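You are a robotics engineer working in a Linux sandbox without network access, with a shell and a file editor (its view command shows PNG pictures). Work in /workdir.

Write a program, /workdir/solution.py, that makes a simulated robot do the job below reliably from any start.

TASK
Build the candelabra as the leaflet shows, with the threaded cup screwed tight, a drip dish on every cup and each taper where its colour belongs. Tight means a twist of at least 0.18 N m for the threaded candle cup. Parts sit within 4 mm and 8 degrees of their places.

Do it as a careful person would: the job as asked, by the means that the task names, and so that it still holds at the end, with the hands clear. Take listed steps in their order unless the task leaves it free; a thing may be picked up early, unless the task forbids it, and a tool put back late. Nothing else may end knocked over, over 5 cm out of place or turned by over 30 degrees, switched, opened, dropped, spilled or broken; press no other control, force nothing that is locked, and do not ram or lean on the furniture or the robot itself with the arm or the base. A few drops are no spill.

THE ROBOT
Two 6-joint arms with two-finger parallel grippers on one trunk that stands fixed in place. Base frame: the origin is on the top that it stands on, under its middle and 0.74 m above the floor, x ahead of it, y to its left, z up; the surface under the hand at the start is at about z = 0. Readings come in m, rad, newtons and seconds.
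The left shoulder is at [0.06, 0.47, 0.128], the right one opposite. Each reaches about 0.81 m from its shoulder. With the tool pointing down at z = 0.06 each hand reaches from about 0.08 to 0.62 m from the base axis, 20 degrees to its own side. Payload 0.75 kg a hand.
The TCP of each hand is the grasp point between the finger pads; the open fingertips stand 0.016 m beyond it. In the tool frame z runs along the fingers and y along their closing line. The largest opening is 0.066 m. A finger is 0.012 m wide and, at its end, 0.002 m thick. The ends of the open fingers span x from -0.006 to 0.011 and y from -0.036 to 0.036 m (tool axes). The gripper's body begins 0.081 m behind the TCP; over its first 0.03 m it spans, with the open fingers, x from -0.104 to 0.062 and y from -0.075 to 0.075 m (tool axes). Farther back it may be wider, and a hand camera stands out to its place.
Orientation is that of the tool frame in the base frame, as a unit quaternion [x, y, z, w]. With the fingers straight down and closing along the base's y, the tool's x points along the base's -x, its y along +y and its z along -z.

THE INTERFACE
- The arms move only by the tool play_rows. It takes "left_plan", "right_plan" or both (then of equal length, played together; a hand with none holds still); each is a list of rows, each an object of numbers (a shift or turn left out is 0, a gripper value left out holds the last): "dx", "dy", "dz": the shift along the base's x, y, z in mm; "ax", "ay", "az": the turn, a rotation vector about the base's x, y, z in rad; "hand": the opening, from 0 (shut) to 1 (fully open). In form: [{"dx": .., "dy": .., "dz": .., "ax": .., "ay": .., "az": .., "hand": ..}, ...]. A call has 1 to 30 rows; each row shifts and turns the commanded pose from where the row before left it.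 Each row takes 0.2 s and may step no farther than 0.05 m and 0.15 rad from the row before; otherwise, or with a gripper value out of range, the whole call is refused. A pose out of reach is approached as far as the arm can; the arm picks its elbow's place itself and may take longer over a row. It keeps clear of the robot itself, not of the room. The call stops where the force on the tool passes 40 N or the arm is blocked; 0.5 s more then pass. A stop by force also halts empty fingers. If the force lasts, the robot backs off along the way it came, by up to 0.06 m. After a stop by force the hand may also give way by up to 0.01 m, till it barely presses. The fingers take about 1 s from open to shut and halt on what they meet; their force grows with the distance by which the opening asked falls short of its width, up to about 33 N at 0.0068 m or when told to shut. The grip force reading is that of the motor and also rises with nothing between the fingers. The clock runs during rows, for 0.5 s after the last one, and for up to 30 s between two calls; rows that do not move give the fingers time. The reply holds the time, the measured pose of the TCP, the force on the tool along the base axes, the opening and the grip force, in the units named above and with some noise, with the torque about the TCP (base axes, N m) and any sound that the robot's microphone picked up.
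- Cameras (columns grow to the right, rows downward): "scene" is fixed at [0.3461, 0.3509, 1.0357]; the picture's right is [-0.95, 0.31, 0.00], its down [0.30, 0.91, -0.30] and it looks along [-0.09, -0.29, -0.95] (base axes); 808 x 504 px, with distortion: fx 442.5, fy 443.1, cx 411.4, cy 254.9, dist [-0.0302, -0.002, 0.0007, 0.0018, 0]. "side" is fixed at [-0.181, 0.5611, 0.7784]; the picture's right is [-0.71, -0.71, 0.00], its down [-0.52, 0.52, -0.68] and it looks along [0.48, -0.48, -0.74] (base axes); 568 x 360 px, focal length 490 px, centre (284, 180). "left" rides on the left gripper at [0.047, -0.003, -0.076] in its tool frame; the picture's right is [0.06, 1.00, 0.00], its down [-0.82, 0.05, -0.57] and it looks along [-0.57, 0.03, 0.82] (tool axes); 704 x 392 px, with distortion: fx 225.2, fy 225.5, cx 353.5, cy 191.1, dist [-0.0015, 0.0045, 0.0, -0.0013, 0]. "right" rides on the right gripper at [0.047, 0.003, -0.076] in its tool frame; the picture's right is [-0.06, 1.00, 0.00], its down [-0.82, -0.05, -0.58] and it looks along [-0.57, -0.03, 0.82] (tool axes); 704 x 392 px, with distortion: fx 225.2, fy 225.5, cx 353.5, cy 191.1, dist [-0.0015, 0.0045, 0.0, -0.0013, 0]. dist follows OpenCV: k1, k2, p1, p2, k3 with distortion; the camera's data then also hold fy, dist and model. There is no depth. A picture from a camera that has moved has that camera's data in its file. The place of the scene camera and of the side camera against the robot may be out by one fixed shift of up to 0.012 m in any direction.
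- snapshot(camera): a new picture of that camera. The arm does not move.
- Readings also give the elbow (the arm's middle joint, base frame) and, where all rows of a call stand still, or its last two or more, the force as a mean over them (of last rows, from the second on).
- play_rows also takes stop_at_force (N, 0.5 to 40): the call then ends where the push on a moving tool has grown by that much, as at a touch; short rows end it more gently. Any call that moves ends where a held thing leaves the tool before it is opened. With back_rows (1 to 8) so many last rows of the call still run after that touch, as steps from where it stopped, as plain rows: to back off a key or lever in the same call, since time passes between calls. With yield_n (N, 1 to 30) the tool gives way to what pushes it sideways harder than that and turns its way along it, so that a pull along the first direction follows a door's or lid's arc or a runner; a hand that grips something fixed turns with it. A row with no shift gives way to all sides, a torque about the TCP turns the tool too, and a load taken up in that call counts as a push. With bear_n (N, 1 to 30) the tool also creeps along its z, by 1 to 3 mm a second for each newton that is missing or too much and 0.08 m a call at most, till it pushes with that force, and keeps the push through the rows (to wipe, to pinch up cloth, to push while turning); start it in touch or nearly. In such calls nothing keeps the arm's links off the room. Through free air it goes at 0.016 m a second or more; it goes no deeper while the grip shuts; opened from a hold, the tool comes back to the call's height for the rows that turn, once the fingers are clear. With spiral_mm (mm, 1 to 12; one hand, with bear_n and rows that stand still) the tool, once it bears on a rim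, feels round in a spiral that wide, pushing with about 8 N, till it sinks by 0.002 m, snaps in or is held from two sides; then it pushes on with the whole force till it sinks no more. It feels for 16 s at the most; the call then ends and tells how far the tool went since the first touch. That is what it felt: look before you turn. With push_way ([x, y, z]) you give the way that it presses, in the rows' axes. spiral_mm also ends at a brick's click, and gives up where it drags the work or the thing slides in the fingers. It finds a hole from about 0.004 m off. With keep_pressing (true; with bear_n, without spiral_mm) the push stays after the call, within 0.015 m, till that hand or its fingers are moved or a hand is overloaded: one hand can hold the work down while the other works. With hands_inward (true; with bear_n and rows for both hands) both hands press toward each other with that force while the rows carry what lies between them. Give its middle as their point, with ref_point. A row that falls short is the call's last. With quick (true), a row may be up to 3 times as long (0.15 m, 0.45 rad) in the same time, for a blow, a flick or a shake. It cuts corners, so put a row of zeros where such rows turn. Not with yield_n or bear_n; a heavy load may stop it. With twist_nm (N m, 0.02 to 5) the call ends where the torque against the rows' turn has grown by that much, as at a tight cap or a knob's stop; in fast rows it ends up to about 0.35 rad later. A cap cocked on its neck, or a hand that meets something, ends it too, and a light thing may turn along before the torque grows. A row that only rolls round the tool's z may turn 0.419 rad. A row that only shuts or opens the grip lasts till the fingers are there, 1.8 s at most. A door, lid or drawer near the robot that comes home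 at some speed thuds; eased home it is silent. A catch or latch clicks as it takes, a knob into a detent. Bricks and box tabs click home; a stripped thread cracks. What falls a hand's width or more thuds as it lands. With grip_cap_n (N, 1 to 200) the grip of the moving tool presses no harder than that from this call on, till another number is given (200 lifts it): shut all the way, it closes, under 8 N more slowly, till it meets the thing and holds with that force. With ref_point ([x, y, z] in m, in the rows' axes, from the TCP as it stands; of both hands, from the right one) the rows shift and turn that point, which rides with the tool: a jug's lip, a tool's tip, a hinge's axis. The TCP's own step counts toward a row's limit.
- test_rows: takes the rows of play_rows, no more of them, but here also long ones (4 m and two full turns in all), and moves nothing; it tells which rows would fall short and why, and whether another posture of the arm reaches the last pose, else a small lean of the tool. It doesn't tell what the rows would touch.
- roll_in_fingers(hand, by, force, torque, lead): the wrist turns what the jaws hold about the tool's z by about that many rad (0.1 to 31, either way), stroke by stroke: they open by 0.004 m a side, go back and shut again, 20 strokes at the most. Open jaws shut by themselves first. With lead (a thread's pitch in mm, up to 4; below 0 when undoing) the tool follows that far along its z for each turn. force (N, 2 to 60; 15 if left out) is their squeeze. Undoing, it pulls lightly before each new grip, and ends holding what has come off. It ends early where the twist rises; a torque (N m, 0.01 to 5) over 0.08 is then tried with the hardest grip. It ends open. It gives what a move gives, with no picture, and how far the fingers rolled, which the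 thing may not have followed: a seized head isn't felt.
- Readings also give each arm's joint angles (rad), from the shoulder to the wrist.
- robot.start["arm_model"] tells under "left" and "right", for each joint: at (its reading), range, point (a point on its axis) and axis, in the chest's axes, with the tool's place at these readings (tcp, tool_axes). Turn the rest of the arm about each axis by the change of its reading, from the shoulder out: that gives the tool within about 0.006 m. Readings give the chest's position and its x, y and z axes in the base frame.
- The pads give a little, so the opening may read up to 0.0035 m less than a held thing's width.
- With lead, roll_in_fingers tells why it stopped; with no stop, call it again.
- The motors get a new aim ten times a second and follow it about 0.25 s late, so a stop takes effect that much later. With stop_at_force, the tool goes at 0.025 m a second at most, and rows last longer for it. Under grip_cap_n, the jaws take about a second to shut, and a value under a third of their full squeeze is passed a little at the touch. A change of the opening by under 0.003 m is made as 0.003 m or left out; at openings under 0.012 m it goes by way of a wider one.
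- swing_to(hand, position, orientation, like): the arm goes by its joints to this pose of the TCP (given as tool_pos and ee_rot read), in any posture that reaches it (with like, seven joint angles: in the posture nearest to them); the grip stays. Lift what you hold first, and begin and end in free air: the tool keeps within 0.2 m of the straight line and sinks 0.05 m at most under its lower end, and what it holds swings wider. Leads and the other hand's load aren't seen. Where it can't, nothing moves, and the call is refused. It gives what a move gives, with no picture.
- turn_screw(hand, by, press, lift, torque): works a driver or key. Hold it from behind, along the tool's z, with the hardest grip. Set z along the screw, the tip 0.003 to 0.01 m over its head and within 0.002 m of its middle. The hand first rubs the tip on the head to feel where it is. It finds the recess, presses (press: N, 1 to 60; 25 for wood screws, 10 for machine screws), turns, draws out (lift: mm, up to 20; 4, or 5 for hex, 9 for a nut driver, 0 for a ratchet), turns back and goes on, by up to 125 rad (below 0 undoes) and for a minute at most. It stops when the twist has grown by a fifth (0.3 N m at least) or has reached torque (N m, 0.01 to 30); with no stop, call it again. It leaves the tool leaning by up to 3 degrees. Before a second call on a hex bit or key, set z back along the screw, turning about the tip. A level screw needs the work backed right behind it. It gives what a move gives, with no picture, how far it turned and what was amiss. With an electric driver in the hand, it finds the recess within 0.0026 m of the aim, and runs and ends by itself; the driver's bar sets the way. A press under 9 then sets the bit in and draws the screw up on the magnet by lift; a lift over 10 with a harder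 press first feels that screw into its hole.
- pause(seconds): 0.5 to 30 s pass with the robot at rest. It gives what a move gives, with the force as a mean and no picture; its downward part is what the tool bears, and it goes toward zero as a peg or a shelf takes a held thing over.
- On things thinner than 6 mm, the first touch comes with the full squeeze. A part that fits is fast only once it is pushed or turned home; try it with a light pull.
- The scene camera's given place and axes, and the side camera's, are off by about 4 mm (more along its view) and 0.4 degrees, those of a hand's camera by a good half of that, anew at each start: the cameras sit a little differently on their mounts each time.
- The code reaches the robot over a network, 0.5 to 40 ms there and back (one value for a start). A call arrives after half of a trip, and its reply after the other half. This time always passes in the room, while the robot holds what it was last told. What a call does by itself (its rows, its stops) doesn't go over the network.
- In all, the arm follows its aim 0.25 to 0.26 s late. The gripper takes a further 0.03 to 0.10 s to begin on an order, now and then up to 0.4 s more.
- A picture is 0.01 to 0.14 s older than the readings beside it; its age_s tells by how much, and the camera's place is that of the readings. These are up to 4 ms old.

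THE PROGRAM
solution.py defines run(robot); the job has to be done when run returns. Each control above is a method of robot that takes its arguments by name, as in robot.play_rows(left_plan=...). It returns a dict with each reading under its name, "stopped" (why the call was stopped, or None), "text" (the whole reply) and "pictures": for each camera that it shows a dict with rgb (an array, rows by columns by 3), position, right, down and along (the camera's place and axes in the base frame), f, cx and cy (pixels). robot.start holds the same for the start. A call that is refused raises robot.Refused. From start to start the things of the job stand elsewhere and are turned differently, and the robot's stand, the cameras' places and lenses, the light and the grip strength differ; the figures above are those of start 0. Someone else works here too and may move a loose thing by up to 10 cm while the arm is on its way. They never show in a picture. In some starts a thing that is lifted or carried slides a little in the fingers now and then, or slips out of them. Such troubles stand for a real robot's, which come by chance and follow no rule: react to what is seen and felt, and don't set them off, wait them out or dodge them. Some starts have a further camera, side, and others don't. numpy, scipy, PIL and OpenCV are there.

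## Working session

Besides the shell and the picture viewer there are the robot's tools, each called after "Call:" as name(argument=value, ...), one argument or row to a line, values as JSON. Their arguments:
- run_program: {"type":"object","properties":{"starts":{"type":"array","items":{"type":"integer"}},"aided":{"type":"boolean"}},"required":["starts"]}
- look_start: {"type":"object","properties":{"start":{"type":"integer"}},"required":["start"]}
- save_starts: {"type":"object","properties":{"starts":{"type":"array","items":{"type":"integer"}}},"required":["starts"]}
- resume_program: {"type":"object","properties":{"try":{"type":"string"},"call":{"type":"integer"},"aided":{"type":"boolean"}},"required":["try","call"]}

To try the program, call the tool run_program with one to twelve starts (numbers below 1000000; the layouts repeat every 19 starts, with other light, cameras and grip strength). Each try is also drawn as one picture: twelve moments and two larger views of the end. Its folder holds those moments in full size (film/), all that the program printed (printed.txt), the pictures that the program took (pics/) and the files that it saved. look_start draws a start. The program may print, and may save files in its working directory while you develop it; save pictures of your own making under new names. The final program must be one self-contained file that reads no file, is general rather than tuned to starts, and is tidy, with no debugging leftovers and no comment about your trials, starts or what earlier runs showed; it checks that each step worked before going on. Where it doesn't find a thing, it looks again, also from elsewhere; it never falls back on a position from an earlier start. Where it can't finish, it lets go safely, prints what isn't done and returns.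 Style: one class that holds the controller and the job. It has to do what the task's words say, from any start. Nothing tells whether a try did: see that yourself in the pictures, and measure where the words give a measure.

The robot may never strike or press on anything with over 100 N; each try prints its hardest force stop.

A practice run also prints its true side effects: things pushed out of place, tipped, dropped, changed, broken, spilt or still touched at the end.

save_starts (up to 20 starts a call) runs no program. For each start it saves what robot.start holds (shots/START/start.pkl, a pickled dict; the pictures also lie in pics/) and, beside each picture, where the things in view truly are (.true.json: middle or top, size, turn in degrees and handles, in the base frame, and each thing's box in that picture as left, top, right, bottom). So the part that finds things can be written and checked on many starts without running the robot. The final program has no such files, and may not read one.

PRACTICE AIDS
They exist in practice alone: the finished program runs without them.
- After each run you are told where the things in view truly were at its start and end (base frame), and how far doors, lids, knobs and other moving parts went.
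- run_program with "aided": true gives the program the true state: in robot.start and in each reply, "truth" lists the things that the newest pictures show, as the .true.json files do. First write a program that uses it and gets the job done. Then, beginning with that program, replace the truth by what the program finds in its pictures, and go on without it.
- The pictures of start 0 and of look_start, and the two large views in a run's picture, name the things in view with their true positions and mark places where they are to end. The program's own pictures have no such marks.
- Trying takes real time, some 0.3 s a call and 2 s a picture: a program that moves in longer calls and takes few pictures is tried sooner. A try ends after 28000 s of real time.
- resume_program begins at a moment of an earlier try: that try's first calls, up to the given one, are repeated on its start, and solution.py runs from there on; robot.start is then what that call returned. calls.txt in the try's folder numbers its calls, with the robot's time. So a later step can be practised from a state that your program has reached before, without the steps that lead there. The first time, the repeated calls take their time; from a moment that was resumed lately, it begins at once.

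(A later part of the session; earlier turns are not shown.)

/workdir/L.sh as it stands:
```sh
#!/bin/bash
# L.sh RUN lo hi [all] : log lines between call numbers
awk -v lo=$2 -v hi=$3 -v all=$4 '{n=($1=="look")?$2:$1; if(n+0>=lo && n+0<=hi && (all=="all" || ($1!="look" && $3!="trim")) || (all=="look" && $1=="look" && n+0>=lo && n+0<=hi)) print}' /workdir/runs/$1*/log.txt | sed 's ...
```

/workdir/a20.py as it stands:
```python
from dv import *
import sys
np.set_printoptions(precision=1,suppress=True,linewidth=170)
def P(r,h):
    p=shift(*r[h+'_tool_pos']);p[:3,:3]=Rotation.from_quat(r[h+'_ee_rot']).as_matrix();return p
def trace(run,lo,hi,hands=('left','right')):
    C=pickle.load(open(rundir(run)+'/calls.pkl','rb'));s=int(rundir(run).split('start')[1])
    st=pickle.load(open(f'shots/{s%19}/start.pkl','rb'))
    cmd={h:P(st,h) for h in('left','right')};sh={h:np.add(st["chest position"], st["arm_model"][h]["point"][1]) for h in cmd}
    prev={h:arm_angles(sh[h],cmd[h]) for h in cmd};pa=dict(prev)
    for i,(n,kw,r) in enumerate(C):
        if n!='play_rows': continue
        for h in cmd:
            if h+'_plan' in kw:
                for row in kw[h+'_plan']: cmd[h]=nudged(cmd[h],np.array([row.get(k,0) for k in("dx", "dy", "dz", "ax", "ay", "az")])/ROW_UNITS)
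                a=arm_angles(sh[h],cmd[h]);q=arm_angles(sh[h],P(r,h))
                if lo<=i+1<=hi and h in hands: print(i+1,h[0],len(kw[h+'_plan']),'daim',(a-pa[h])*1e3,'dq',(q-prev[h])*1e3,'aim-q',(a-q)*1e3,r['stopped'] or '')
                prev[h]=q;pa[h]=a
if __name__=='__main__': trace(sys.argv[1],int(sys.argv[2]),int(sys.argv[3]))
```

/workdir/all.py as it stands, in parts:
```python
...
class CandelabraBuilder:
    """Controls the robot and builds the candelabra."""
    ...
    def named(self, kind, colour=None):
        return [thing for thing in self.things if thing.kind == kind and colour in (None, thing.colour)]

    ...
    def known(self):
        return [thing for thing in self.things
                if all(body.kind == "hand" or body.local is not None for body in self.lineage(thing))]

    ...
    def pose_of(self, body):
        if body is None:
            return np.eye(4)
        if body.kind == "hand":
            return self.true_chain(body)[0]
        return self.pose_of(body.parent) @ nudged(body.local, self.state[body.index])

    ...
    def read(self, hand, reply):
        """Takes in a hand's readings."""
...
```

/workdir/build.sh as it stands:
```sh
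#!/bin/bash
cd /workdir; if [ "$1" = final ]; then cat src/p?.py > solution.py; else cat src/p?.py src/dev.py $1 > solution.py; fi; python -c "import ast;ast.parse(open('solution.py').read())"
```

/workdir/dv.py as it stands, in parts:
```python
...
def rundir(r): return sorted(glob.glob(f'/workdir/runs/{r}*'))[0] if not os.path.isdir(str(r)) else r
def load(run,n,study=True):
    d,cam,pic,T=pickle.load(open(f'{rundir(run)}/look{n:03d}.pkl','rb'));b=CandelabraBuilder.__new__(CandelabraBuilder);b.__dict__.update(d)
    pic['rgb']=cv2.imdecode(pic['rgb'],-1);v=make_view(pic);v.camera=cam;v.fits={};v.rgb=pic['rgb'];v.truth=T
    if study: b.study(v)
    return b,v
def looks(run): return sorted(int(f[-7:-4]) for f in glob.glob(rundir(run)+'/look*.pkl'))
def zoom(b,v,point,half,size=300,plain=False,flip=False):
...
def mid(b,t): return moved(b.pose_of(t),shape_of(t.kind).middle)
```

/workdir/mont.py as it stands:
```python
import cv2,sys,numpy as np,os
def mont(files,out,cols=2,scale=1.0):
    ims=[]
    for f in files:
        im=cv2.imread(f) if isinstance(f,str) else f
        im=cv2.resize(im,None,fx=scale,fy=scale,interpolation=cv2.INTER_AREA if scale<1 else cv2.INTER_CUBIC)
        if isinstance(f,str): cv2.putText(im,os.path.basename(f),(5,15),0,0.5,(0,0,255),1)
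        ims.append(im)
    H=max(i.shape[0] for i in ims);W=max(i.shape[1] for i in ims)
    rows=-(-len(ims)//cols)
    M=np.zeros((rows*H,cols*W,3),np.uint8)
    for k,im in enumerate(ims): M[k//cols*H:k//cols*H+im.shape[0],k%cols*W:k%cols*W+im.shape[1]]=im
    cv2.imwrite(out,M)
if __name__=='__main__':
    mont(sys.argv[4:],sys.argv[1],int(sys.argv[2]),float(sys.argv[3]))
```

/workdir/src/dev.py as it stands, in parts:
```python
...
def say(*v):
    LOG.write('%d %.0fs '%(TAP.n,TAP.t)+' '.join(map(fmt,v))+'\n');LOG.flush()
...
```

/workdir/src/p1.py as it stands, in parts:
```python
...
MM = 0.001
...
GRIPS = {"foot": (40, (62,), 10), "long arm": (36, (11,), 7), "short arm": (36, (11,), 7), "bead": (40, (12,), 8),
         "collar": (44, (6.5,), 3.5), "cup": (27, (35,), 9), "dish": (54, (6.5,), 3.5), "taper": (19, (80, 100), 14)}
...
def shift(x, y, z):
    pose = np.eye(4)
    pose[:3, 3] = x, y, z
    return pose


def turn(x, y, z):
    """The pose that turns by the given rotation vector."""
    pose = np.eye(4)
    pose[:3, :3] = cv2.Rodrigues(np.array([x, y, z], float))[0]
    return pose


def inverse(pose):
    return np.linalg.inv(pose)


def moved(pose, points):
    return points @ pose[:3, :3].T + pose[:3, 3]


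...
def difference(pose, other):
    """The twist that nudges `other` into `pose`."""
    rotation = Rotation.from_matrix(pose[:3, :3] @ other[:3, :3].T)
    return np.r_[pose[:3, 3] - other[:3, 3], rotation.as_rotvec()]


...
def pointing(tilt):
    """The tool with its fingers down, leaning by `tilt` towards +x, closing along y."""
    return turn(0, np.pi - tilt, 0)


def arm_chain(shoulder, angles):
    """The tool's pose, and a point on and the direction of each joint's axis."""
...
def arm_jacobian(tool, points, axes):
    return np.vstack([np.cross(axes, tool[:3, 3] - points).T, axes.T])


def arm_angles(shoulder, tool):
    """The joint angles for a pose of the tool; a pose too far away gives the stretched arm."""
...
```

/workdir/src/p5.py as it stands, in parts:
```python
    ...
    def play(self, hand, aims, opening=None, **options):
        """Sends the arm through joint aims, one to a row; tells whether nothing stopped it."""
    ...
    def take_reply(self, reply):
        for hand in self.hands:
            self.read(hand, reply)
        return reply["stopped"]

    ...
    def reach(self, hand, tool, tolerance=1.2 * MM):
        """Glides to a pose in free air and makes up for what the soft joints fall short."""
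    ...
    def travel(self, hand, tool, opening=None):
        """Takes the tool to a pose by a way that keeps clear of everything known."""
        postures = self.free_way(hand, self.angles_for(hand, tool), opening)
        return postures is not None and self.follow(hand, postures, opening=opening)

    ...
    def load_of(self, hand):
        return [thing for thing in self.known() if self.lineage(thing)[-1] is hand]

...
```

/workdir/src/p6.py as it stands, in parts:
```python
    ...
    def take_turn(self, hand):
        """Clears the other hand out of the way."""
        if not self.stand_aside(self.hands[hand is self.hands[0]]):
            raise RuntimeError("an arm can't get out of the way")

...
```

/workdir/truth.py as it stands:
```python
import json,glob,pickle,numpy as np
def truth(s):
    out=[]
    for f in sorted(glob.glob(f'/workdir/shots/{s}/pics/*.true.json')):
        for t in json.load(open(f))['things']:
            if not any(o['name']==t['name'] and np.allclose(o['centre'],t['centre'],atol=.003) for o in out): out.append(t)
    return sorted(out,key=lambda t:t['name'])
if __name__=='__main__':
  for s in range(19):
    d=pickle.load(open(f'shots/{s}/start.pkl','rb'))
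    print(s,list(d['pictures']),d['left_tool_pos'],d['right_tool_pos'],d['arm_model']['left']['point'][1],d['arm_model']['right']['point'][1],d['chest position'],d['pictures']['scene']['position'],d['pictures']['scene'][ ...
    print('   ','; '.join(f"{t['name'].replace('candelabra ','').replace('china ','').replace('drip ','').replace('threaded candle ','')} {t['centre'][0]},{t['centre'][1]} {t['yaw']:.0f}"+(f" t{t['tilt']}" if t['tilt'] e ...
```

```bash
cd /workdir && python a20.py 012_start3 52 84 | sed 's/  */ /g' | cut -c1-170; ./L.sh 012_start3 52 82 all | grep -v look
```

```text
52 l 2 daim [-2.6 31.6 -0.4 -1.5 0. 11.6] dq [ 0.5 -0.2 2.9 -2.9 -10.8 13.6] aim-q [ -6.1 -1.7 -14.5 10.2 8.2 -3.5] 
53 l 2 daim [ 0. -0. 13.6 0. 0. -10. ] dq [ -1.2 0.4 8.1 -1.7 3.7 -10.9] aim-q [-4.9 -2.1 -9.1 11.9 4.5 -2.6] 
55 l 5 daim [ 0. 19.5 0. -0. 0. 0. ] dq [ 0. 4.5 2.6 -0. -1.5 -0.5] aim-q [ -4.9 12.8 -11.6 11.9 6. -2.1] 
57 l 2 daim [ 0. -12.3 -19.1 4.5 0.8 -0. ] dq [ -0.2 0.5 -13.1 7.5 -0. 0. ] aim-q [ -4.7 -0.1 -17.6 8.8 6.8 -2.1] 
59 l 2 daim [ 0. 0. 13.1 0. 0. -2.3] dq [ 0.3 1.9 1.6 -0.7 4.9 2.5] aim-q [-5.1 -1.9 -6.1 9.5 1.9 -6.8] 
61 l 5 daim [ 0. 19.5 0. -0. 0. 0. ] dq [-0.9 11.1 3.9 1.7 -4.6 -3.1] aim-q [ -4.1 6.5 -10. 7.8 6.5 -3.7] 
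63 l 3 daim [ 2.4 -48.7 -8.8 -6.5 9.3 6.4] dq [ 0.8 -1.4 -3.1 -3.7 12.9 1.8] aim-q [ -2.5 -40.8 -15.7 5. 2.9 0.9] 
65 l 3 daim [ 0. -10.8 -5.6 -1.1 -8.1 3.1] dq [ 1.5 -10.8 -7.2 -6.3 -5.8 9. ] aim-q [ -4. -40.8 -14.1 10.1 0.6 -5. ] 
66 l 2 daim [ 0. 0. 10. 0. -0. 0.] dq [ 0.9 -1.6 -0.8 -3. -3.5 1.3] aim-q [ -4.9 -39.3 -3.3 13.2 4.1 -6.3] 
67 l 2 daim [-0. 0. 7.2 0. -0. 3.1] dq [-0.6 -0.3 -0.8 2.9 4.1 -0.7] aim-q [ -4.4 -39. 4.7 10.2 0. -2.6] 
68 l 2 daim [ 0. 0. 5.1 -0. 0. 0. ] dq [ 0.9 -1.2 12.4 -0.4 -5.5 1.2] aim-q [ -5.2 -37.8 -2.6 10.6 5.5 -3.7] 
70 l 5 daim [ 0. 46. 0. 0. -0. 0.] dq [-0.3 -0.1 10.6 1.5 -0.5 -1.1] aim-q [ -5. 8.3 -13.2 9.1 6.1 -2.6] 
72 l 3 daim [ -3.6 -14.7 -15.1 9.7 5. -17.7] dq [ -1.7 -0.1 -12.9 8.2 9.6 -8. ] aim-q [ -6.8 -6.3 -15.4 10.6 1.4 -12.3] 
74 l 2 daim [ 0. 0. -7.7 -6.3 0. 0. ] dq [-1.8 -0.8 -6.6 0.9 -1.1 -2.8] aim-q [ -5. -5.5 -16.5 3.4 2.5 -9.5] 
76 l 2 daim [ 3.1 3.7 8.1 -4.8 -10. 6.9] dq [ 0.4 1.4 -5.7 -7.1 -5.9 1.4] aim-q [-2.3 -3.3 -2.7 5.7 -1.6 -4. ] 
78 l 3 daim [0.8 3. 9.9 5. 5.4 2.9] dq [ 0.2 -1.3 12.8 -0.1 -2.8 -1.4] aim-q [-1.7 1. -5.6 10.8 6.6 0.3] 
79 l 2 daim [0. 0. 2.2 4. 0. 0. ] dq [ 2.2 2.5 -3.2 0.7 4.7 2.4] aim-q [-3.8 -1.5 -0.2 14.1 1.9 -2.1] 
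81 l 5 daim [ 0. 22.6 -0. -0. 0. 0. ] dq [ 1.3 10.2 8.9 5.1 -2.1 1. ] aim-q [-5.1 10.9 -9.1 9. 4. -3.1] 
83 l 18 daim [ -4. 19.9 189.2 13.1 -226.4 -33.1] dq [ -5. 15.5 183.7 11.7 -224.4 -26.5] aim-q [-4.1 15.3 -3.6 10.3 2. -9.7] 
84 l 4 daim [-0. -2.6 -0. 0. -0. -0. ] dq [ 1.3 -0.8 8.4 -2.8 -10.7 1.2] aim-q [ -5.5 13.5 -12. 13.1 12.7 -10.9] 
52 126s trim [1.1 -1.5 0.0 | 0.1 0.0 -0.2] 7.78
53 127s trim [-0.3 0.1 0.0 | 0.3 0.2 -0.1] 5.39
54 127s line [-1.0 0.2 0.0 | 0.3 0.3 -0.1] 4.99
55 128s lowered [-1.2 0.8 2.5 | 0.0 0.2 -0.1]
56 128s entered [-1.2 1.1 1.6 | 0.2 0.3 -0.1]
58 130s line [0.9 -1.5 0.0 | 0.2 -0.0 -0.0] 5.61
58 130s trim [0.9 -1.5 0.0 | 0.2 -0.0 -0.0] 5.61
59 131s trim [0.5 -0.4 0.0 | 0.4 0.1 -0.0] 4.11
60 131s line [0.7 -0.3 0.0 | 0.5 0.1 0.0] 4.26
61 133s lowered [0.7 -0.4 -2.3 | 0.6 0.0 0.0]
62 133s entered [0.8 -0.3 -1.9 | 0.5 -0.0 0.0]
64 134s line [-0.5 1.6 0.0 | 0.8 0.3 0.1] -1.67
65 136s trim [0.4 -0.9 0.0 | 0.3 0.4 0.0] 5.59
66 137s trim [0.4 -1.7 0.0 | 0.1 0.4 -0.0] 6.76
67 138s trim [0.4 -1.2 0.0 | 0.3 0.4 -0.0] 7.09
68 138s trim [0.0 0.4 0.0 | 0.3 0.4 -0.0] 4.22
69 138s line [-0.3 -0.1 0.0 | 0.3 0.4 -0.3] 5.01
70 140s lowered [-1.0 2.4 1.4 | 0.3 0.3 -0.3]
71 140s entered [-1.3 2.6 1.0 | 0.4 0.4 -0.4]
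73 142s line [0.1 2.1 0.0 | 0.9 0.2 0.1] 4.87
73 142s trim [0.1 2.1 0.0 | 0.9 0.2 0.1] 4.88
74 143s trim [0.4 0.2 0.0 | 0.7 0.1 0.1] 7.66
75 143s line [0.3 0.3 0.0 | 0.7 0.1 0.1] 7.54
76 144s trim [0.5 -2.4 0.0 | 0.3 0.2 0.1] 9.06
77 144s line [0.3 -2.8 0.0 | 0.2 0.3 0.1] 9.37
78 146s trim [-0.5 -0.8 0.0 | 0.3 0.3 0.1] 6.15
79 147s trim [0.2 -0.1 0.0 | 0.4 0.4 0.2] 5.77
80 147s line [0.2 -0.0 0.0 | 0.5 0.3 0.2] 5.56
81 148s lowered [0.9 1.9 -1.9 | 0.8 0.2 0.2]
82 148s entered [1.2 2.2 -2.5 | 0.9 0.2 0.1]
```

```bash
cd /workdir && python - <<'EOF'
import pickle
for run,ns in(('012_start3',(94,95,96,97)),('012_start2',(148,149,150,152)),('012_start8',(152,153,154))):
    C=pickle.load(open(f'runs/{run}/calls.pkl','rb'))
    for i in ns:
        n,kw,r=C[i-1]
        if n=='play_rows': print(run,i,r['time_s'],len(kw['left_plan']),kw['left_plan'][0].get('hand'),r['left_tool_pos'],r['left_finger_gap'],r['left_gripper_force'],[l for l in r['text'].split('\n') if 'sound' in l or 'stop' in l])
EOF
cat > z1.py <<'EOF'
from dv import *
import sys
ims=[]
for a in sys.argv[1:]:
    run,n,kind,half=a.split(':');b,v=load(run,int(n));ts=b.named(kind);E=b.pose_of(v.camera.parent or v.camera)[:3,3];t=min([t for t in ts if t.local is not None],key=lambda t:np.linalg.norm(mid(b,t)-E))
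    ims.append(zoom(b,v,mid(b,t),float(half)*MM,380))
while len(ims)%3: ims.append(ims[0]*0)
cv2.imwrite('v/z.png',np.vstack([np.hstack(ims[i:i+3]) for i in range(0,len(ims),3)]))
EOF
python z1.py 012_start3:93:bead:50 012_start2:151:"short arm":60 012_start8:149:cup:50
```

```text
012_start3 94 168.2 3 None [0.2814, 0.1688, 0.0221] 0.0596 0.1 []
012_start3 95 169.1 2 None [0.2793, 0.1685, 0.0199] 0.0596 0.1 []
012_start3 96 170.6 1 0.0 [0.2788, 0.1687, 0.0188] 0.0368 19.2 []
012_start3 97 173.0 6 None [0.2792, 0.17, 0.077] 0.0066 0.0 ['stopped in row 6 (left hand): the held thing left the tool; the commanded pose is now the measured one']
012_start2 148 336.3 2 None [0.4101, 0.1468, 0.0211] 0.0571 0.0 []
012_start2 149 338.4 1 0.0 [0.4112, 0.1462, 0.0226] 0.0356 16.5 []
012_start2 150 340.3 7 None [0.4125, 0.147, 0.0781] 0.0356 16.2 []
012_start2 152 343.8 20 None [0.414, 0.1461, 0.0846] 0.0 21.4 ['stopped in row 1 (left hand): the held thing left the tool; the commanded pose is now the measured one']
012_start8 152 299.4 2 None [0.4747, 0.242, 0.0268] 0.0476 0.0 []
012_start8 153 301.1 1 0.0 [0.4751, 0.2419, 0.0275] 0.0261 19.2 []
012_start8 154 303.7 7 None [0.476, 0.24, 0.0788] 0.0 7.1 ['stopped in row 7 (left hand): the held thing left the tool; the commanded pose is now the measured one']
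```

View /workdir/v/z.png

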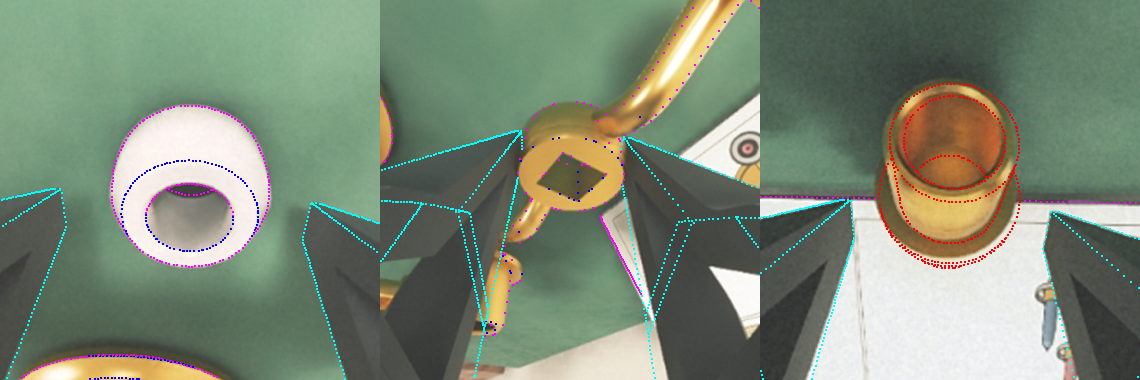

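```bash
cd /workdir && cat > a22.py <<'EOF'
from dv import *
import sys
# every closing of the hand: gap, force, and the estimated tip height from the last look
for run in sys.argv[1:]:
    C=pickle.load(open(rundir(run)+'/calls.pkl','rb'));L=looks(run)
    for i,(n,kw,r) in enumerate(C):
        for h in('left','right'):
            if n=='play_rows' and h+'_plan' in kw and kw[h+'_plan'][0].get('hand')==0:
                b,v=load(run,max(l for l in L if l<=i));H=b.hands[h=='right'];b.read(H,C[i-1][2]);T=b.pose_of(H);t=min(b.known(),key=lambda t:np.linalg.norm(mid(b,t)-T[:3,3]));b.read(H,r);T2=b.pose_of(H)
                rel=inverse(T2)@b.pose_of(t);nx=C[i+1][2]
                print(run,i+1,t.kind,'gap %.1f f %.1f -> %.1f %.1f'%(r[h+'_finger_gap']*1e3,r[h+'_gripper_force'],nx[h+'_finger_gap']*1e3,nx[h+'_gripper_force']),'tilt %.0f'%np.degrees(np.arccos(-T[2,2])),'tip z %.1f %.1f'%(moved(T,[0.003,0,.016])[2]*1e3,moved(T2,[0.003,0,.016])[2]*1e3),'grip pt in tool',moved(rel,[0,0,GRIPS[t.kind][1][0]*MM])*1e3)
EOF
python a22.py 010_start3 012_start3 012_start2 012_start8 012_start10; ls runs/012_start3/film
```

```text
010_start3 35 long arm gap 36.7 f 17.6 -> 36.7 17.3 tilt 15 tip z 3.2 2.7 grip pt in tool [1.69 0.38 7.82]
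010_start3 74 bead gap 37.0 f 19.2 -> 37.0 18.6 tilt 15 tip z 5.4 5.8 grip pt in tool [ 5.18 -0.37  9.04]
010_start3 103 short arm gap 36.5 f 19.4 -> 36.5 18.5 tilt 15 tip z 4.0 4.6 grip pt in tool [ 2.14 -2.22  9.62]
012_start3 34 long arm gap 36.7 f 17.3 -> 36.7 17.3 tilt 15 tip z 3.9 3.6 grip pt in tool [1.38 0.67 8.7 ]
012_start3 96 bead gap 36.8 f 19.2 -> 6.6 0.0 tilt 16 tip z 3.7 2.5 grip pt in tool [1.82 1.16 6.56]
012_start2 45 long arm gap 35.5 f 18.2 -> 35.5 18.2 tilt 15 tip z 3.5 2.8 grip pt in tool [ 1.08 -0.18  8.03]
012_start2 100 bead gap 37.1 f 15.6 -> 37.1 16.2 tilt 15 tip z 3.9 3.4 grip pt in tool [ 2.49 -0.05  7.34]
012_start2 149 short arm gap 35.6 f 16.5 -> 35.6 16.2 tilt 15 tip z 1.2 2.6 grip pt in tool [ 0.88 -0.84  8.38]
012_start8 47 long arm gap 35.5 f 19.6 -> 35.5 19.3 tilt 15 tip z 3.6 2.9 grip pt in tool [0.68 0.9  8.19]
012_start8 74 bead gap 36.7 f 18.4 -> 36.7 17.8 tilt 15 tip z 4.8 4.7 grip pt in tool [1.58 0.03 8.78]
012_start8 99 short arm gap 35.5 f 19.3 -> 35.5 19.4 tilt 15 tip z 4.2 4.5 grip pt in tool [ 1.96 -0.94  9.74]
012_start8 128 collar gap 41.3 f 18.8 -> 41.3 19.2 tilt 15 tip z 3.1 3.2 grip pt in tool [ 2.81 -0.67 12.92]
012_start8 153 cup gap 26.1 f 19.2 -> 0.0 7.1 tilt 43 tip z 11.1 11.8 grip pt in tool [1.99 2.02 8.46]
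012_start10 51 long arm gap 35.6 f 19.8 -> 35.6 19.8 tilt 27 tip z 4.1 4.0 grip pt in tool [ 1.01 -0.53  9.35]
012_start10 113 bead gap 37.1 f 17.8 -> 37.1 18.0 tilt 15 tip z 2.8 3.9 grip pt in tool [3.55 0.4  7.44]
012_start10 179 short arm gap 35.6 f 20.3 -> 35.6 19.9 tilt 15 tip z 3.8 3.4 grip pt in tool [1.83 0.12 8.68]
012_start10 231 collar gap 43.2 f 18.0 -> 43.2 17.2 tilt 27 tip z 3.6 3.3 grip pt in tool [ 1.76 -0.11 13.08]
012_start10 277 cup gap 26.3 f 19.3 -> 26.3 19.3 tilt 45 tip z 13.7 13.1 grip pt in tool [ 2.11 -0.11  6.71]
00_0s.png
01_12s.png
02_20s.png
03_36s.png
04_51s.png
05_66s.png
06_96s.png
07_114s.png
08_127s.png
09_142s.png
10_163s.png
11_173s.png
```

```bash
cd /workdir && cat > a23.py <<'EOF'
from dv import *
import sys
for run in sys.argv[1:]:
    last=None
    for n in looks(run):
        d,cam,pic,T=pickle.load(open(f'{rundir(run)}/look{n:03d}.pkl','rb'));b=CandelabraBuilder.__new__(CandelabraBuilder);b.__dict__.update(d)
        for h in b.hands:
            for t in b.load_of(h):
                rel=inverse(b.pose_of(h))@b.pose_of(t)
                if last!=t.index: print();print(run,t.kind,end=': ');last=t.index;r0=rel;k=0
                e=difference(rel,r0);k+=1
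                if k in(2,3,4,6,9,14): print('%d[%.1f %.1f %.1f|%.1f %.1f %.1f]'%(n,*e[:3]*1e3,*np.degrees(e[3:])),end=' ')
EOF
python a23.py 010_start3 012_start3 012_start2 012_start8 012_start10; python mont.py v/z.png 2 0.6 runs/012_start2/film/11*.png runs/012_start10/film/11*.png
```

```text
010_start3 long arm: 40[0.1 0.1 -0.7|-0.2 -0.2 -0.2] 45[0.2 0.1 -0.8|-0.2 -0.3 -0.2] 47[2.0 0.1 0.3|0.5 1.4 0.7] 51[1.8 0.1 0.5|0.8 1.2 0.7] 58[1.8 0.1 0.5|0.8 1.1 0.7] 
010_start3 bead: 78[-0.7 0.0 0.0|0.2 -1.3 -0.1] 81[-0.6 -0.0 0.2|0.1 -1.1 0.0] 83[-0.6 0.0 0.2|0.1 -1.1 0.1] 87[-0.6 0.0 0.2|0.1 -1.1 0.1] 
010_start3 short arm: 108[0.6 0.1 -0.0|0.5 0.3 0.1] 113[1.7 0.1 1.3|0.3 0.6 -0.1] 
012_start3 long arm: 39[-1.2 0.1 -1.2|-0.1 0.2 0.1] 44[-1.1 0.1 -1.2|-0.0 0.1 0.1] 51[-1.0 0.1 -1.3|0.0 0.1 0.1] 56[-1.0 0.1 -1.4|0.0 0.2 0.2] 62[-0.9 0.1 -1.5|0.0 0.3 0.2] 75[-0.8 0.1 -1.5|0.1 0.3 0.2] 
012_start2 long arm: 49[-0.2 0.1 0.1|0.5 -0.1 0.3] 52[1.7 0.1 4.8|0.6 0.2 -0.2] 54[1.7 0.1 4.9|0.5 0.2 -0.2] 58[1.7 0.1 5.0|0.3 0.3 -0.1] 68[1.6 0.2 5.1|0.3 0.3 -0.1] 
012_start2 bead: 104[-0.6 0.1 0.2|0.0 -1.7 -0.1] 107[-0.7 0.1 0.4|0.0 -1.9 -0.1] 115[-0.7 0.1 0.5|-0.0 -2.0 0.0] 
012_start2 short arm: 
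012_start8 long arm: 51[-1.0 0.1 -0.6|-0.3 0.4 -0.1] 55[-1.1 0.1 -0.6|-0.1 0.4 -0.1] 58[-1.1 0.1 -0.5|-0.1 0.4 -0.1] 
012_start8 bead: 78[-2.0 0.1 -0.3|0.3 -2.0 -0.1] 81[-2.0 0.1 -0.2|0.2 -2.1 -0.0] 83[-2.0 0.1 -0.1|0.1 -2.1 0.0] 
012_start8 short arm: 103[1.0 -0.0 0.3|0.5 0.8 0.5] 106[1.3 0.0 -0.0|0.1 1.0 0.5] 108[1.1 0.1 0.1|-0.4 0.4 0.5] 113[1.6 0.1 -0.5|0.3 1.5 0.7] 
012_start8 collar: 132[-0.7 0.0 1.2|0.0 -0.9 0.0] 134[-0.8 0.1 1.5|-0.0 -0.7 -0.1] 137[-0.8 0.1 1.6|-0.1 -0.6 -0.2] 
012_start10 long arm: 55[-0.5 0.2 0.4|-0.3 -0.4 -0.1] 58[-0.5 0.2 0.7|-0.3 -0.2 -0.2] 62[-0.5 0.3 0.7|-0.4 -0.2 -0.2] 
012_start10 bead: 117[-0.8 0.2 0.2|-0.1 -1.6 0.1] 122[-0.9 0.2 0.3|0.0 -1.8 0.1] 124[-0.9 0.2 0.3|0.0 -1.8 0.3] 129[-0.9 0.3 0.4|0.0 -1.9 0.5] 137[-1.0 0.3 0.4|-0.1 -1.9 0.7] 
012_start10 short arm: 183[-0.1 0.1 -0.1|1.0 1.1 0.7] 188[-0.2 0.1 -0.1|0.8 0.3 0.8] 190[-0.2 0.1 -0.1|0.7 0.4 0.8] 194[-0.2 0.2 -0.0|0.5 0.3 0.7] 201[-0.3 0.2 0.0|0.4 0.3 0.7] 
012_start10 collar: 236[-0.8 0.3 0.9|0.1 -1.5 -0.1] 241[-0.9 0.3 1.4|0.1 -1.7 -0.0] 247[-0.8 0.3 1.2|0.1 -1.5 0.1] 
012_start10 cup: 281[0.1 -0.0 0.2|0.1 0.5 -0.6] 
```

View /workdir/v/z.png

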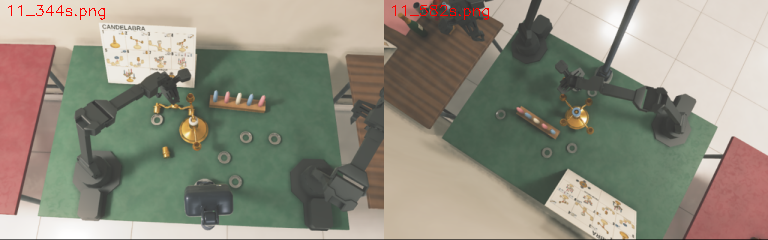

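```bash
cd /workdir && cat > a24.py <<'EOF'
from dv import *
from a20 import P
for run in('012_start3','012_start10'):
  C=pickle.load(open(rundir(run)+'/calls.pkl','rb'));st=pickle.load(open('shots/%s/start.pkl'%run.split('start')[1],'rb'))
  for h in('left','right'):
    sh=np.add(st["chest position"], st["arm_model"][h]["point"][1]);D=[]
    for n,kw,r in C:
        if n=='play_rows' and h+'_plan' in kw:
            j=np.array(r[h+'_joint angles'])[[0,1,3,4,5,6]]*([-1,1,1,-1,1,-1] if h=='left' else 1);D.append((arm_angles(sh,P(r,h))-j,difference(P(r,h),arm_chain(sh,j)[0])))
    D=np.array(D)*1e3;print(run,h,len(D),D[:,0].mean(0),D[:,0].std(0),'|',D[:,1].mean(0),D[:,1].std(0))
print(st['arm_model']['left'])
EOF
python a24.py | cut -c1-900
cat > m3.py <<'EOF'
def MAIN(b):
    out=[];h=b.hands[0];P=shift(.3,.03,.22)@turn(0,0,-1.1)@pointing(.45)
    b.take_turn(h);b.travel(h,P);b.reach(h,P)
    def rec(tag): out.append((tag,h.aim.copy(),{k:v for k,v in TAP.last.items() if k not in('pictures','truth')}))
    for j,steps in((2,[30,6,6,-12,-6,-6,-6,15,-15,25]),(4,[20,5,5,-5,-5,-5,10,-10]),(1,[30,6,6,-30,-10,-10,40,10]),(0,[10,3,3,-3,-3,-3,6]),(3,[15,5,5,-5,-5,-5])):
        for s in steps:
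            b.play(h,[h.aim+np.eye(6)[j]*s*1e-3]);rec((j,s,0))
            for k in (1,2): b.take_reply(b.robot.pause(seconds=0.5*k*k));rec((j,s,k))
    pickle.dump(out,open('out.pkl','wb'))
EOF
./build.sh m3.py
```

```text
012_start3 left 58 [ 0.1 -0.2 -0.5 -0.2  0.3 -0.2] [0.9 0.9 1.2 1.1 1.6 1.2] | [ 0.1 -0.1  0.3 -0.6 -0.   0.5] [0.3 0.3 0.3 1.3 1.1 1. ]
012_start3 right 9 [-0.2  0.2 -1.5  0.5  0.3  0.5] [1.2 0.6 0.9 0.9 1.  1.4] | [ 0.2  0.   0.4 -0.1 -1.2 -0.5] [0.2 0.2 0.2 0.8 1.5 1.1]
012_start10 left 162 [ 0.  -0.4 -0.3  0.2  0.  -1. ] [0.9 0.9 1.3 1.3 1.4 1.5] | [ 0.1 -0.   0.3 -0.5 -0.4  1. ] [0.3 0.2 0.3 1.3 1.2 1.2]
012_start10 right 33 [-0.3  0.1 -1.2  0.2  0.4  0.9] [1.1 0.9 1.  0.9 1.  1.3] | [ 0.   0.   0.4  0.3 -0.5 -1.1] [0.2 0.2 0.2 1.  1.2 1. ]
{'at': [0.89117, 0.23475, 0.0, 1.16728, 0.0, 1.75091, 0.88959], 'range': [[-3.05433, 3.05433], [-1.81514, 1.22173], [0.0, 0.0], [0.03491, 3.10669], [-3.05433, 3.05433], [-1.8326, 2.19911], [-3.05433, 3.05433]], 'point': [[0.06, 0.47, -0.048], [0.06, 0.47, 0.0], [0.06, 0.47, 0.0], [0.1403, 0.3707, 0.2779], [0.2642, 0.2173, 0.3115], [0.3261, 0.1406, 0.3283], [0.3254, 0.1415, 0.2236]], 'axis': [[0.0, 0.0, -1.0], [0.7779, 0.6284, 0.0], [0.0, 0.0, 0.0], [0.7779, 0.6284, 0.0], [-0.6195, 0.7668, -0.1678], [0.7779, 0.6284, 0.0001], [0.0072, -0.0089, 0.9999]], 'slides': [False, False, False, False, False, False, False], 'tcp': [0.3248, 0.1424, 0.1286], 'tool_axes': [[-1.0, 0.0008, 0.0064], [0.0009, 1.0, 0.0089], [-0.0064, 0.0089, -0.9999]]}
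```

Call:
run_program(
  starts=[3],
  aided=true,
)

```text
start 3: the program ran to its end; ended at 178 s after 123 calls; force stops 0; side effects: none; picture: runs/013_start3/film.png
truly, at the start (base frame, m): candelabra foot middle [0.297, 0.002, 0.085], turned 3.0 degrees; long candelabra arm middle [0.179, 0.248, 0.023], turned 90.0 degrees; china bead middle [0.28, 0.169, 0.012], turned 37.0 degrees; short candelabra arm middle [0.285, 0.327, 0.023], turned 58.0 degrees; china collar middle [0.421, 0.433, 0.005], turned 78.0 degrees; drip dish middle [0.48, 0.027, 0.006], turned 74.0 degrees; blue taper middle [0.42, -0.071, 0.068], turned 0.0 degrees; drip dish middle [0.312, -0.201, 0.006], turned -159.0 degrees; blue taper middle [0.42, -0.227, 0.068], turned 0.0 degrees; drip dish middle [0.594, -0.148, 0.006], turned -112.0 degrees; pink taper middle [0.42, -0.279, 0.068], turned 0.0 degrees; drip dish middle [0.143, -0.089, 0.006], turned -4.0 degrees; pink taper middle [0.42, -0.123, 0.068], turned 0.0 degrees; drip dish middle [0.508, -0.122, 0.006], turned 144.0 degrees; cream taper middle [0.42, -0.175, 0.068], turned 0.0 degrees; threaded candle cup middle [0.412, 0.289, 0.019], turned 72.0 degrees
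truly, at the end (base frame, m): candelabra foot middle [0.297, 0.002, 0.085], turned 3.0 degrees; long candelabra arm middle [0.179, 0.248, 0.023], turned 90.0 degrees; china bead middle [0.28, 0.169, 0.012], turned 37.0 degrees; short candelabra arm middle [0.285, 0.327, 0.023], turned 58.0 degrees; china collar middle [0.421, 0.433, 0.005], turned 78.0 degrees; drip dish middle [0.48, 0.027, 0.006], turned 74.0 degrees; blue taper middle [0.42, -0.071, 0.068], turned 0.0 degrees; drip dish middle [0.312, -0.201, 0.006], turned -159.0 degrees; blue taper middle [0.42, -0.227, 0.068], turned 0.0 degrees; drip dish middle [0.594, -0.148, 0.006], turned -112.0 degrees; pink taper middle [0.42, -0.279, 0.068], turned 0.0 degrees; drip dish middle [0.143, -0.089, 0.006], turned -4.0 degrees; pink taper middle [0.42, -0.123, 0.068], turned 0.0 degrees; drip dish middle [0.508, -0.122, 0.006], turned 144.0 degrees; cream taper middle [0.42, -0.175, 0.068], turned 0.0 degrees; threaded candle cup middle [0.412, 0.289, 0.019], turned 72.0 degrees
```

```bash
cd /workdir && cat > a25.py <<'EOF'
from dv import *
from a20 import P
np.set_printoptions(precision=1,suppress=True,linewidth=170)
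O=pickle.load(open('runs/013_start3/out.pkl','rb'));st=pickle.load(open('shots/3/start.pkl','rb'));h='left';sh=np.add(st["chest position"], st["arm_model"][h]["point"][1])
def fused(r):
    j=np.array(r[h+'_joint angles'])[[0,1,3,4,5,6]]*[-1,1,1,-1,1,-1];T,p,a=arm_chain(sh,j);w=1/np.array([.1,.1,.1,.7,.7,.7]);J=arm_jacobian(T,p,a)*w[:,None]
    return j+np.linalg.solve(J.T@J+np.eye(6)/.8**2,J.T@(w*difference(P(r,h),T)))
Q=[fused(r) for _,_,r in O];E=[np.array(r[h+'_joint angles'])[[0,1,3,4,5,6]] for _,_,r in O]
for i in range(0,len(O),3):
    j,s,_=O[i][0];p=Q[i-1] if i else Q[0];a=O[i][1]
    print(j,'%4d'%s,'dq',np.array([Q[i+k][j]-p[j] for k in range(3)])*1e3,'a-q %.1f'%((a-Q[i+2])[j]*1e3),'all',(Q[i]-p)*1e3,(Q[i+2]-Q[i])*1e3,np.round((E[i]-E[i-1])/1.534e-3).astype(int))
EOF
python a25.py | sed 's/  */ /g'
```

```text
2 30 dq [0. 3.1 4. ] a-q -5.1 all [0. 0. 0. 0. 0. 0.] [-0.9 -0.6 4. 0.6 -1.3 -0.5] [ 7 -29 -5 8 -12 0]
2 6 dq [7.2 7.8 9. ] a-q -8.2 all [-0. 0.1 7.2 -0.6 -5.4 -0.5] [-0.8 0.2 1.9 1. -0.7 1. ] [ 0 0 5 0 -3 0]
2 6 dq [0.1 0.5 0.8] a-q -3.0 all [-1.4 0.2 0.1 3.5 2.8 -3.7] [ 0.1 -0.1 0.8 -0.5 0.8 0.1] [ 1 0 0 -2 1 3]
2 -12 dq [ -9.8 -10.5 -13.2] a-q -1.8 all [ 0.7 0.4 -9.8 -4.1 4.8 2.4] [ 0.4 1.1 -3.3 -0.6 0.5 -1.2] [-1 1 -6 2 3 -1]
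2 -6 dq [ -4. -8.4 -10.6] a-q 2.7 all [ 0.2 -0.8 -4. 0.5 3.1 0. ] [ 0.2 1.4 -6.5 0.5 2.9 -0.3] [ 0 0 -3 0 1 0]
2 -6 dq [-0.1 -1.4 -3.1] a-q -0.1 all [ 0.7 0.3 -0.1 -0.7 -7.3 3.8] [-0.1 0.6 -3. 0.1 5.8 0.8] [ 0 0 0 0 -5 -3]
2 -6 dq [-1.3 -1.6 -3. ] a-q -3.1 all [ 0.1 -0. -1.3 -2.3 -0.3 0.6] [-0.4 0.6 -1.7 0.8 -3.2 -1.3] [ 0 0 -1 3 0 0]
2 15 dq [1.2 2.1 3.2] a-q 8.7 all [-0.3 -0. 1.2 -1.3 0.1 1. ] [ 0.1 0.3 2. -0.4 2. -1.4] [0 0 1 1 0 0]
2 -15 dq [ 0.2 -0.1 -0.4] a-q -5.9 all [-1.1 -0.1 0.2 2. -1.9 -0.3] [-0.2 -0.4 -0.7 0.6 -0.6 -1.1] [ 0 0 0 -1 -1 1]
2 25 dq [16. 18. 19.6] a-q -0.5 all [-0.2 0.4 16. 0.2 -0.5 0.1] [-0. 0.1 3.6 0.6 -1. 0.9] [ 0 0 10 -1 0 0]
4 20 dq [16.3 16.3 16.6] a-q -1.6 all [ 0.4 -0.1 0.5 -0.1 16.3 -1. ] [-0.2 0.2 0.2 0.8 0.3 -0.1] [ 0 0 0 0 10 0]
4 5 dq [ 0. -1.2 -0.6] a-q 4.0 all [ 0.1 -0. 0.3 0. 0. 0. ] [ 0.1 0.7 1.8 -0.8 -0.6 0.2] [0 0 0 0 0 0]
4 5 dq [4.8 4.9 5.3] a-q 3.7 all [ 0.4 -0.3 0.4 1.4 4.8 0.4] [-0.1 0.4 1.6 0.7 0.5 -0.2] [ 0 0 1 -1 3 0]
4 -5 dq [3. 3.3 2.7] a-q -4.0 all [ 0.3 -0. -0.1 -0.4 3. 0.1] [-0.4 -0.1 -1.1 0.4 -0.2 -0.2] [0 0 0 0 3 0]
4 -5 dq [ 0.3 -0.6 -1.5] a-q -7.5 all [-0.6 0.1 -0.6 -2. 0.3 -0.1] [-0.2 -0.1 0.4 0.5 -1.9 -0.1] [0 0 0 1 0 0]
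4 -5 dq [-4.5 -4.5 -4. ] a-q -8.5 all [ 0.1 0.2 -0. 0.2 -4.5 0.6] [-0.4 0.5 -1.1 0.8 0.5 -0.2] [ 0 0 0 0 -3 0]
4 10 dq [0.4 0.5 0.9] a-q 0.6 all [-0.2 0.2 -0.2 0.4 0.4 -1.1] [ 0.5 -0.2 -0. -1.3 0.5 0.3] [0 0 0 0 1 1]
4 -10 dq [2.8 1.4 1.4] a-q -10.7 all [-0.1 0.2 -0.2 -1.8 2.8 -1.2] [ 0.6 0. -1.1 -1.7 -1.5 1.5] [0 0 0 1 3 0]
1 30 dq [17.2 17.7 18.7] a-q 8.6 all [-0.5 17.2 0. 0.6 -5. -0.8] [-0.3 1.4 1.4 -0.1 -3.6 -0.1] [ 0 12 0 0 -3 1]
1 6 dq [7.1 7.6 8. ] a-q 6.6 all [-1.5 7.1 -0.6 6.6 0.2 -1.9] [-1.2 0.9 0.2 0.9 -0.4 -1.3] [ 1 5 0 -5 0 1]
1 6 dq [2.6 3.3 4.1] a-q 8.5 all [ 0.6 2.6 -0.2 -2.9 -1. -0.1] [ 0.6 1.5 2.2 -0.4 -1.8 0.3] [ 0 1 0 3 -1 -1]
1 -30 dq [-0.5 -0.8 -1. ] a-q -20.5 all [ 3.7 -0.5 0.3 -2.2 -0.1 4.1] [ 0.3 -0.6 -0.6 0.2 -0.2 0.7] [-3 0 0 1 0 -3]
1 -10 dq [-2.3 -2.7 -4.8] a-q -25.7 all [-0.2 -2.3 0. 1. 0.6 -0.1] [-1. -2.5 0.5 0.2 1.4 -1.5] [ 0 -1 0 0 1 0]
1 -10 dq [ -8.6 -9.1 -10.6] a-q -25.1 all [ 0.4 -8.6 0.1 0.6 -0.3 -0.9] [-0.4 -2. 0.2 -0.1 1.4 -0.2] [ 0 -6 0 -1 0 0]
1 40 dq [0.1 0.1 0.5] a-q 14.4 all [-0.8 0.1 3. -1.3 -0.4 -0.3] [ 1. 0.4 3.1 -1.6 -1.3 0.9] [ 1 0 2 1 -1 0]
1 10 dq [10.4 10.9 12. ] a-q 12.4 all [ 0. 10.4 0. -0.6 0.4 0.4] [-0.3 1.7 -1. 0.8 0.4 -0.2] [0 7 0 0 0 0]
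0 10 dq [7.4 7.6 7.7] a-q -4.9 all [ 7.4 1.7 -0.5 1.2 -1.1 3.2] [ 0.2 1.3 -0.4 1.2 0.5 -1.6] [-5 1 0 -1 0 -3]
0 3 dq [0. 0.1 0.9] a-q -2.8 all [ 0. 0.3 -0.4 -0. 0.2 0. ] [ 0.9 0.6 -0.9 -0.2 0.5 0.5] [0 1 0 0 0 0]
0 3 dq [4. 4. 4.4] a-q -4.3 all [ 4. 0.6 -0.1 0.7 -0.8 0.6] [ 0.5 0.6 0.8 -0.4 0. 0.2] [-2 0 0 0 0 -1]
0 -3 dq [0. 0.1 0.2] a-q -7.5 all [0. 0. 0. 0. 0. 0.] [ 0.2 1. -0.9 0. 0.2 0.1] [0 0 0 0 0 0]
0 -3 dq [-1.8 -2.1 -2.3] a-q -8.2 all [-1.8 -0.6 0.7 0.4 0.4 -1.9] [-0.4 0.3 0.2 -0.6 -0.7 1.3] [1 0 0 0 0 1]
0 -3 dq [-2.2 -2.2 -2.6] a-q -8.7 all [-2.2 0.4 -0.5 1.1 0.5 -4.5] [-0.4 0.8 -1.5 -0.1 0.9 -0.2] [1 1 0 0 0 3]
0 6 dq [1.3 1.7 2.3] a-q -5.0 all [ 1.3 0.2 0. -0.2 -0.1 1.6] [ 1. 0.7 -0.8 -0.5 0.4 0.5] [ 0 0 0 0 0 -1]
3 15 dq [7.8 9. 9.2] a-q 23.4 all [ 0.5 -0.1 0.1 7.8 -0.1 0.8] [ 0.1 0. 0.5 1.4 -0.4 -0. ] [ 0 0 0 -6 0 -1]
3 5 dq [ 9.4 10.1 10.1] a-q 18.3 all [ 0.1 0.5 -1.1 9.4 2.3 0.9] [ 0.2 0.6 -1.1 0.7 0.4 -0.8] [ 0 1 0 -7 1 0]
3 5 dq [ 0.4 -0.3 -0.2] a-q 23.4 all [-0.2 0. 0. 0.4 0. -1.1] [ 1.1 1.5 -3.3 -0.5 1.9 1.6] [0 0 0 0 0 1]
3 -5 dq [ 0. -0. 0.] a-q 18.4 all [ 0.1 0.2 -0.2 0. 0.3 0. ] [-0.1 0. 1.5 -0. -0.9 -0. ] [0 1 0 0 0 0]
3 -5 dq [-4.7 -6.8 -7.1] a-q 20.5 all [-0.5 0.1 0.3 -4.7 -0.1 -1.9] [ 0.6 0.5 -0.4 -2.4 1.2 2.5] [0 0 0 3 0 1]
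3 -5 dq [-0. -0. -0.] a-q 15.6 all [-0. 0.4 -0.7 -0. 0.6 0. ] [-0.2 0.2 0. -0. -0.1 -0.1] [ 0 0 -1 0 0 0]
```

```bash
cd /workdir && cat > m3.py <<'EOF'
def MAIN(b):
    out=[];h=b.hands[0];P=shift(.42,.45,.25)@turn(0,0,0)@pointing(.0)
    b.take_turn(h);b.travel(h,shift(0,-.02,0)@P@turn(0,0,.05))
    for key,first,s,n in(('dy',15,.2,22),('az',.05,.0015,22),('ax',.04,.0015,22),('ay',.04,.0015,22)):
        b.robot.play_rows(left_plan=[{key:first/2}]*2+[{}]*3)
        for k in range(n):
            r=b.robot.play_rows(left_plan=[{key:s},{'dx':0}]);out.append((key,k*s,{k:v for k,v in r.items() if k not in('pictures','truth')}))
    r=b.robot.test_rows(left_plan=[{'dx':0.3}]);say(r['text'])
    pickle.dump(out,open('out.pkl','wb'))
EOF
sed -i "s/+\[{}\]\*3/+[{'dx':0}]*3/" m3.py; ./build.sh m3.py
```

```text
(no output)
```

Call:
run_program(
  starts=[3],
  aided=true,
)

```text
start 3: the program ran to its end; ended at 96 s after 96 calls; force stops 0; side effects: none; picture: runs/014_start3/film.png
truly, at the start (base frame, m): candelabra foot middle [0.297, 0.002, 0.085], turned 3.0 degrees; long candelabra arm middle [0.179, 0.248, 0.023], turned 90.0 degrees; china bead middle [0.28, 0.169, 0.012], turned 37.0 degrees; short candelabra arm middle [0.285, 0.327, 0.023], turned 58.0 degrees; china collar middle [0.421, 0.433, 0.005], turned 78.0 degrees; drip dish middle [0.48, 0.027, 0.006], turned 74.0 degrees; blue taper middle [0.42, -0.071, 0.068], turned 0.0 degrees; drip dish middle [0.312, -0.201, 0.006], turned -159.0 degrees; blue taper middle [0.42, -0.227, 0.068], turned 0.0 degrees; drip dish middle [0.594, -0.148, 0.006], turned -112.0 degrees; pink taper middle [0.42, -0.279, 0.068], turned 0.0 degrees; drip dish middle [0.143, -0.089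, 0.006], turned -4.0 degrees; pink taper middle [0.42, -0.123, 0.068], turned 0.0 degrees; drip dish middle [0.508, -0.122, 0.006], turned 144.0 degrees; cream taper middle [0.42, -0.175, 0.068], turned 0.0 degrees; threaded candle cup middle [0.412, 0.289, 0.019], turned 72.0 degrees
truly, at the end (base frame, m): candelabra foot middle [0.297, 0.002, 0.085], turned 3.0 degrees; long candelabra arm middle [0.179, 0.248, 0.023], turned 90.0 degrees; china bead middle [0.28, 0.169, 0.012], turned 37.0 degrees; short candelabra arm middle [0.285, 0.327, 0.023], turned 58.0 degrees; china collar middle [0.421, 0.433, 0.005], turned 78.0 degrees; drip dish middle [0.48, 0.027, 0.006], turned 74.0 degrees; blue taper middle [0.42, -0.071, 0.068], turned 0.0 degrees; drip dish middle [0.312, -0.201, 0.006], turned -159.0 degrees; blue taper middle [0.42, -0.227, 0.068], turned 0.0 degrees; drip dish middle [0.594, -0.148, 0.006], turned -112.0 degrees; pink taper middle [0.42, -0.279, 0.068], turned 0.0 degrees; drip dish middle [0.143, -0.089, 0.006], turned -4.0 degrees; pink taper middle [0.42, -0.123, 0.068], turned 0.0 degrees; drip dish middle [0.508, -0.122, 0.006], turned 144.0 degrees; cream taper middle [0.42, -0.175, 0.068], turned 0.0 degrees; threaded candle cup middle [0.412, 0.289, 0.019], turned 72.0 degrees
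```

```bash
cd /workdir && python - <<'EOF'
from dv import *
from a20 import P
np.set_printoptions(precision=1,suppress=True,linewidth=190)
O=pickle.load(open('runs/014_start3/out.pkl','rb'))
for i,(key,ax) in enumerate((('dy',1),('az',5),('ax',3),('ay',4))):
    S=O[22*i:22*i+22];D=np.array([difference(P(r,'left'),P(S[0][2],'left')) for _,_,r in S])*1e3
    print(key);print(D[:,ax])
    if key!='dy': print(D[:,:3].T)
EOF
cat runs/014_start3/log.txt | cut -c1-300
```

```text
dy
[0.  0.  0.7 0.7 0.8 0.8 1.2 1.3 1.3 1.9 1.9 2.3 2.4 2.4 2.5 2.6 2.9 3.  3.6 3.6 3.6 3.6]
az
[ 0. -0. -0.  6.  6. 14. 14. 14. 16. 16. 20. 20. 26. 28. 28. 28. 28. 32. 32. 32. 32. 40.]
[[ 0.  -0.6 -0.6 -0.3 -0.3 -0.3 -0.4 -0.4 -0.5 -0.4 -0.4 -0.4 -0.5 -0.5 -0.5 -0.5 -0.5 -0.6 -0.6 -0.5 -0.5 -0.5]
 [ 0.  -0.1  0.   0.5  0.7  0.7  0.7  0.7  0.9  1.   1.   1.   0.7  0.7  0.7  0.7  0.7  0.6  0.6  0.8  0.8  0.8]
 [ 0.   0.   0.2  0.4  0.5  0.6  0.7  0.8  0.8  0.9  1.1  1.3  1.8  1.9  2.1  2.2  2.2  2.2  2.3  2.2  2.3  2.3]]
ax
[ 0.  10.  10.  10.  10.  10.  10.  18.1 18.1 18.  18.  18.1 28.  28.  28.  28.  28.  28.  36.  36.  36.  36. ]
[[ 0.  -0.2 -0.3 -0.3 -0.3 -0.4 -0.5 -0.5 -0.6 -0.7 -0.7 -0.8 -0.7 -0.7 -0.8 -0.8 -0.8 -0.8 -1.3 -1.3 -1.5 -1.5]
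 [ 0.  -0.6 -0.7 -0.7 -0.7 -0.7 -0.7 -0.6 -0.6 -0.6 -0.7 -0.8 -1.7 -1.8 -1.7 -1.7 -1.7 -1.6 -0.4 -0.5 -1.3 -1.4]
 [ 0.   0.1  0.1  0.1  0.1  0.1  0.   0.  -0.1 -0.2 -0.2 -0.4 -0.1  0.   0.   0.   0.   0.1  0.4  0.6  0.4  0.5]]
ay
[ 0.  0.  0.  0. 10. 10. 10. 10. 10. 10. 20. 20. 18. 20. 20. 20. 20. 30. 30. 30. 30. 30.]
[[ 0.   0.2  0.3  0.4  0.5  0.6  0.6  0.6  0.7  0.7 -0.2 -0.1  0.   0.2  0.3  0.3  0.4 -0.5 -0.4 -0.3  0.2  0.3]
 [ 0.  -0.1  0.   0.   0.1  0.2  0.2  0.2  0.3  0.4  0.4  0.3  0.3  0.4  0.4  0.4  0.4  0.3  0.3  0.3  0.3  0.3]
 [ 0.  -0.3 -0.2 -0.1 -0.1 -0.1  0.  -0.1 -0.1 -0.1 -0.6 -0.4 -0.3 -0.8 -0.7 -0.7 -0.7 -0.7 -0.6 -0.5 -0.7 -0.6]]
96 96s every row is in reach
96 96s real 99 cpu 0
```

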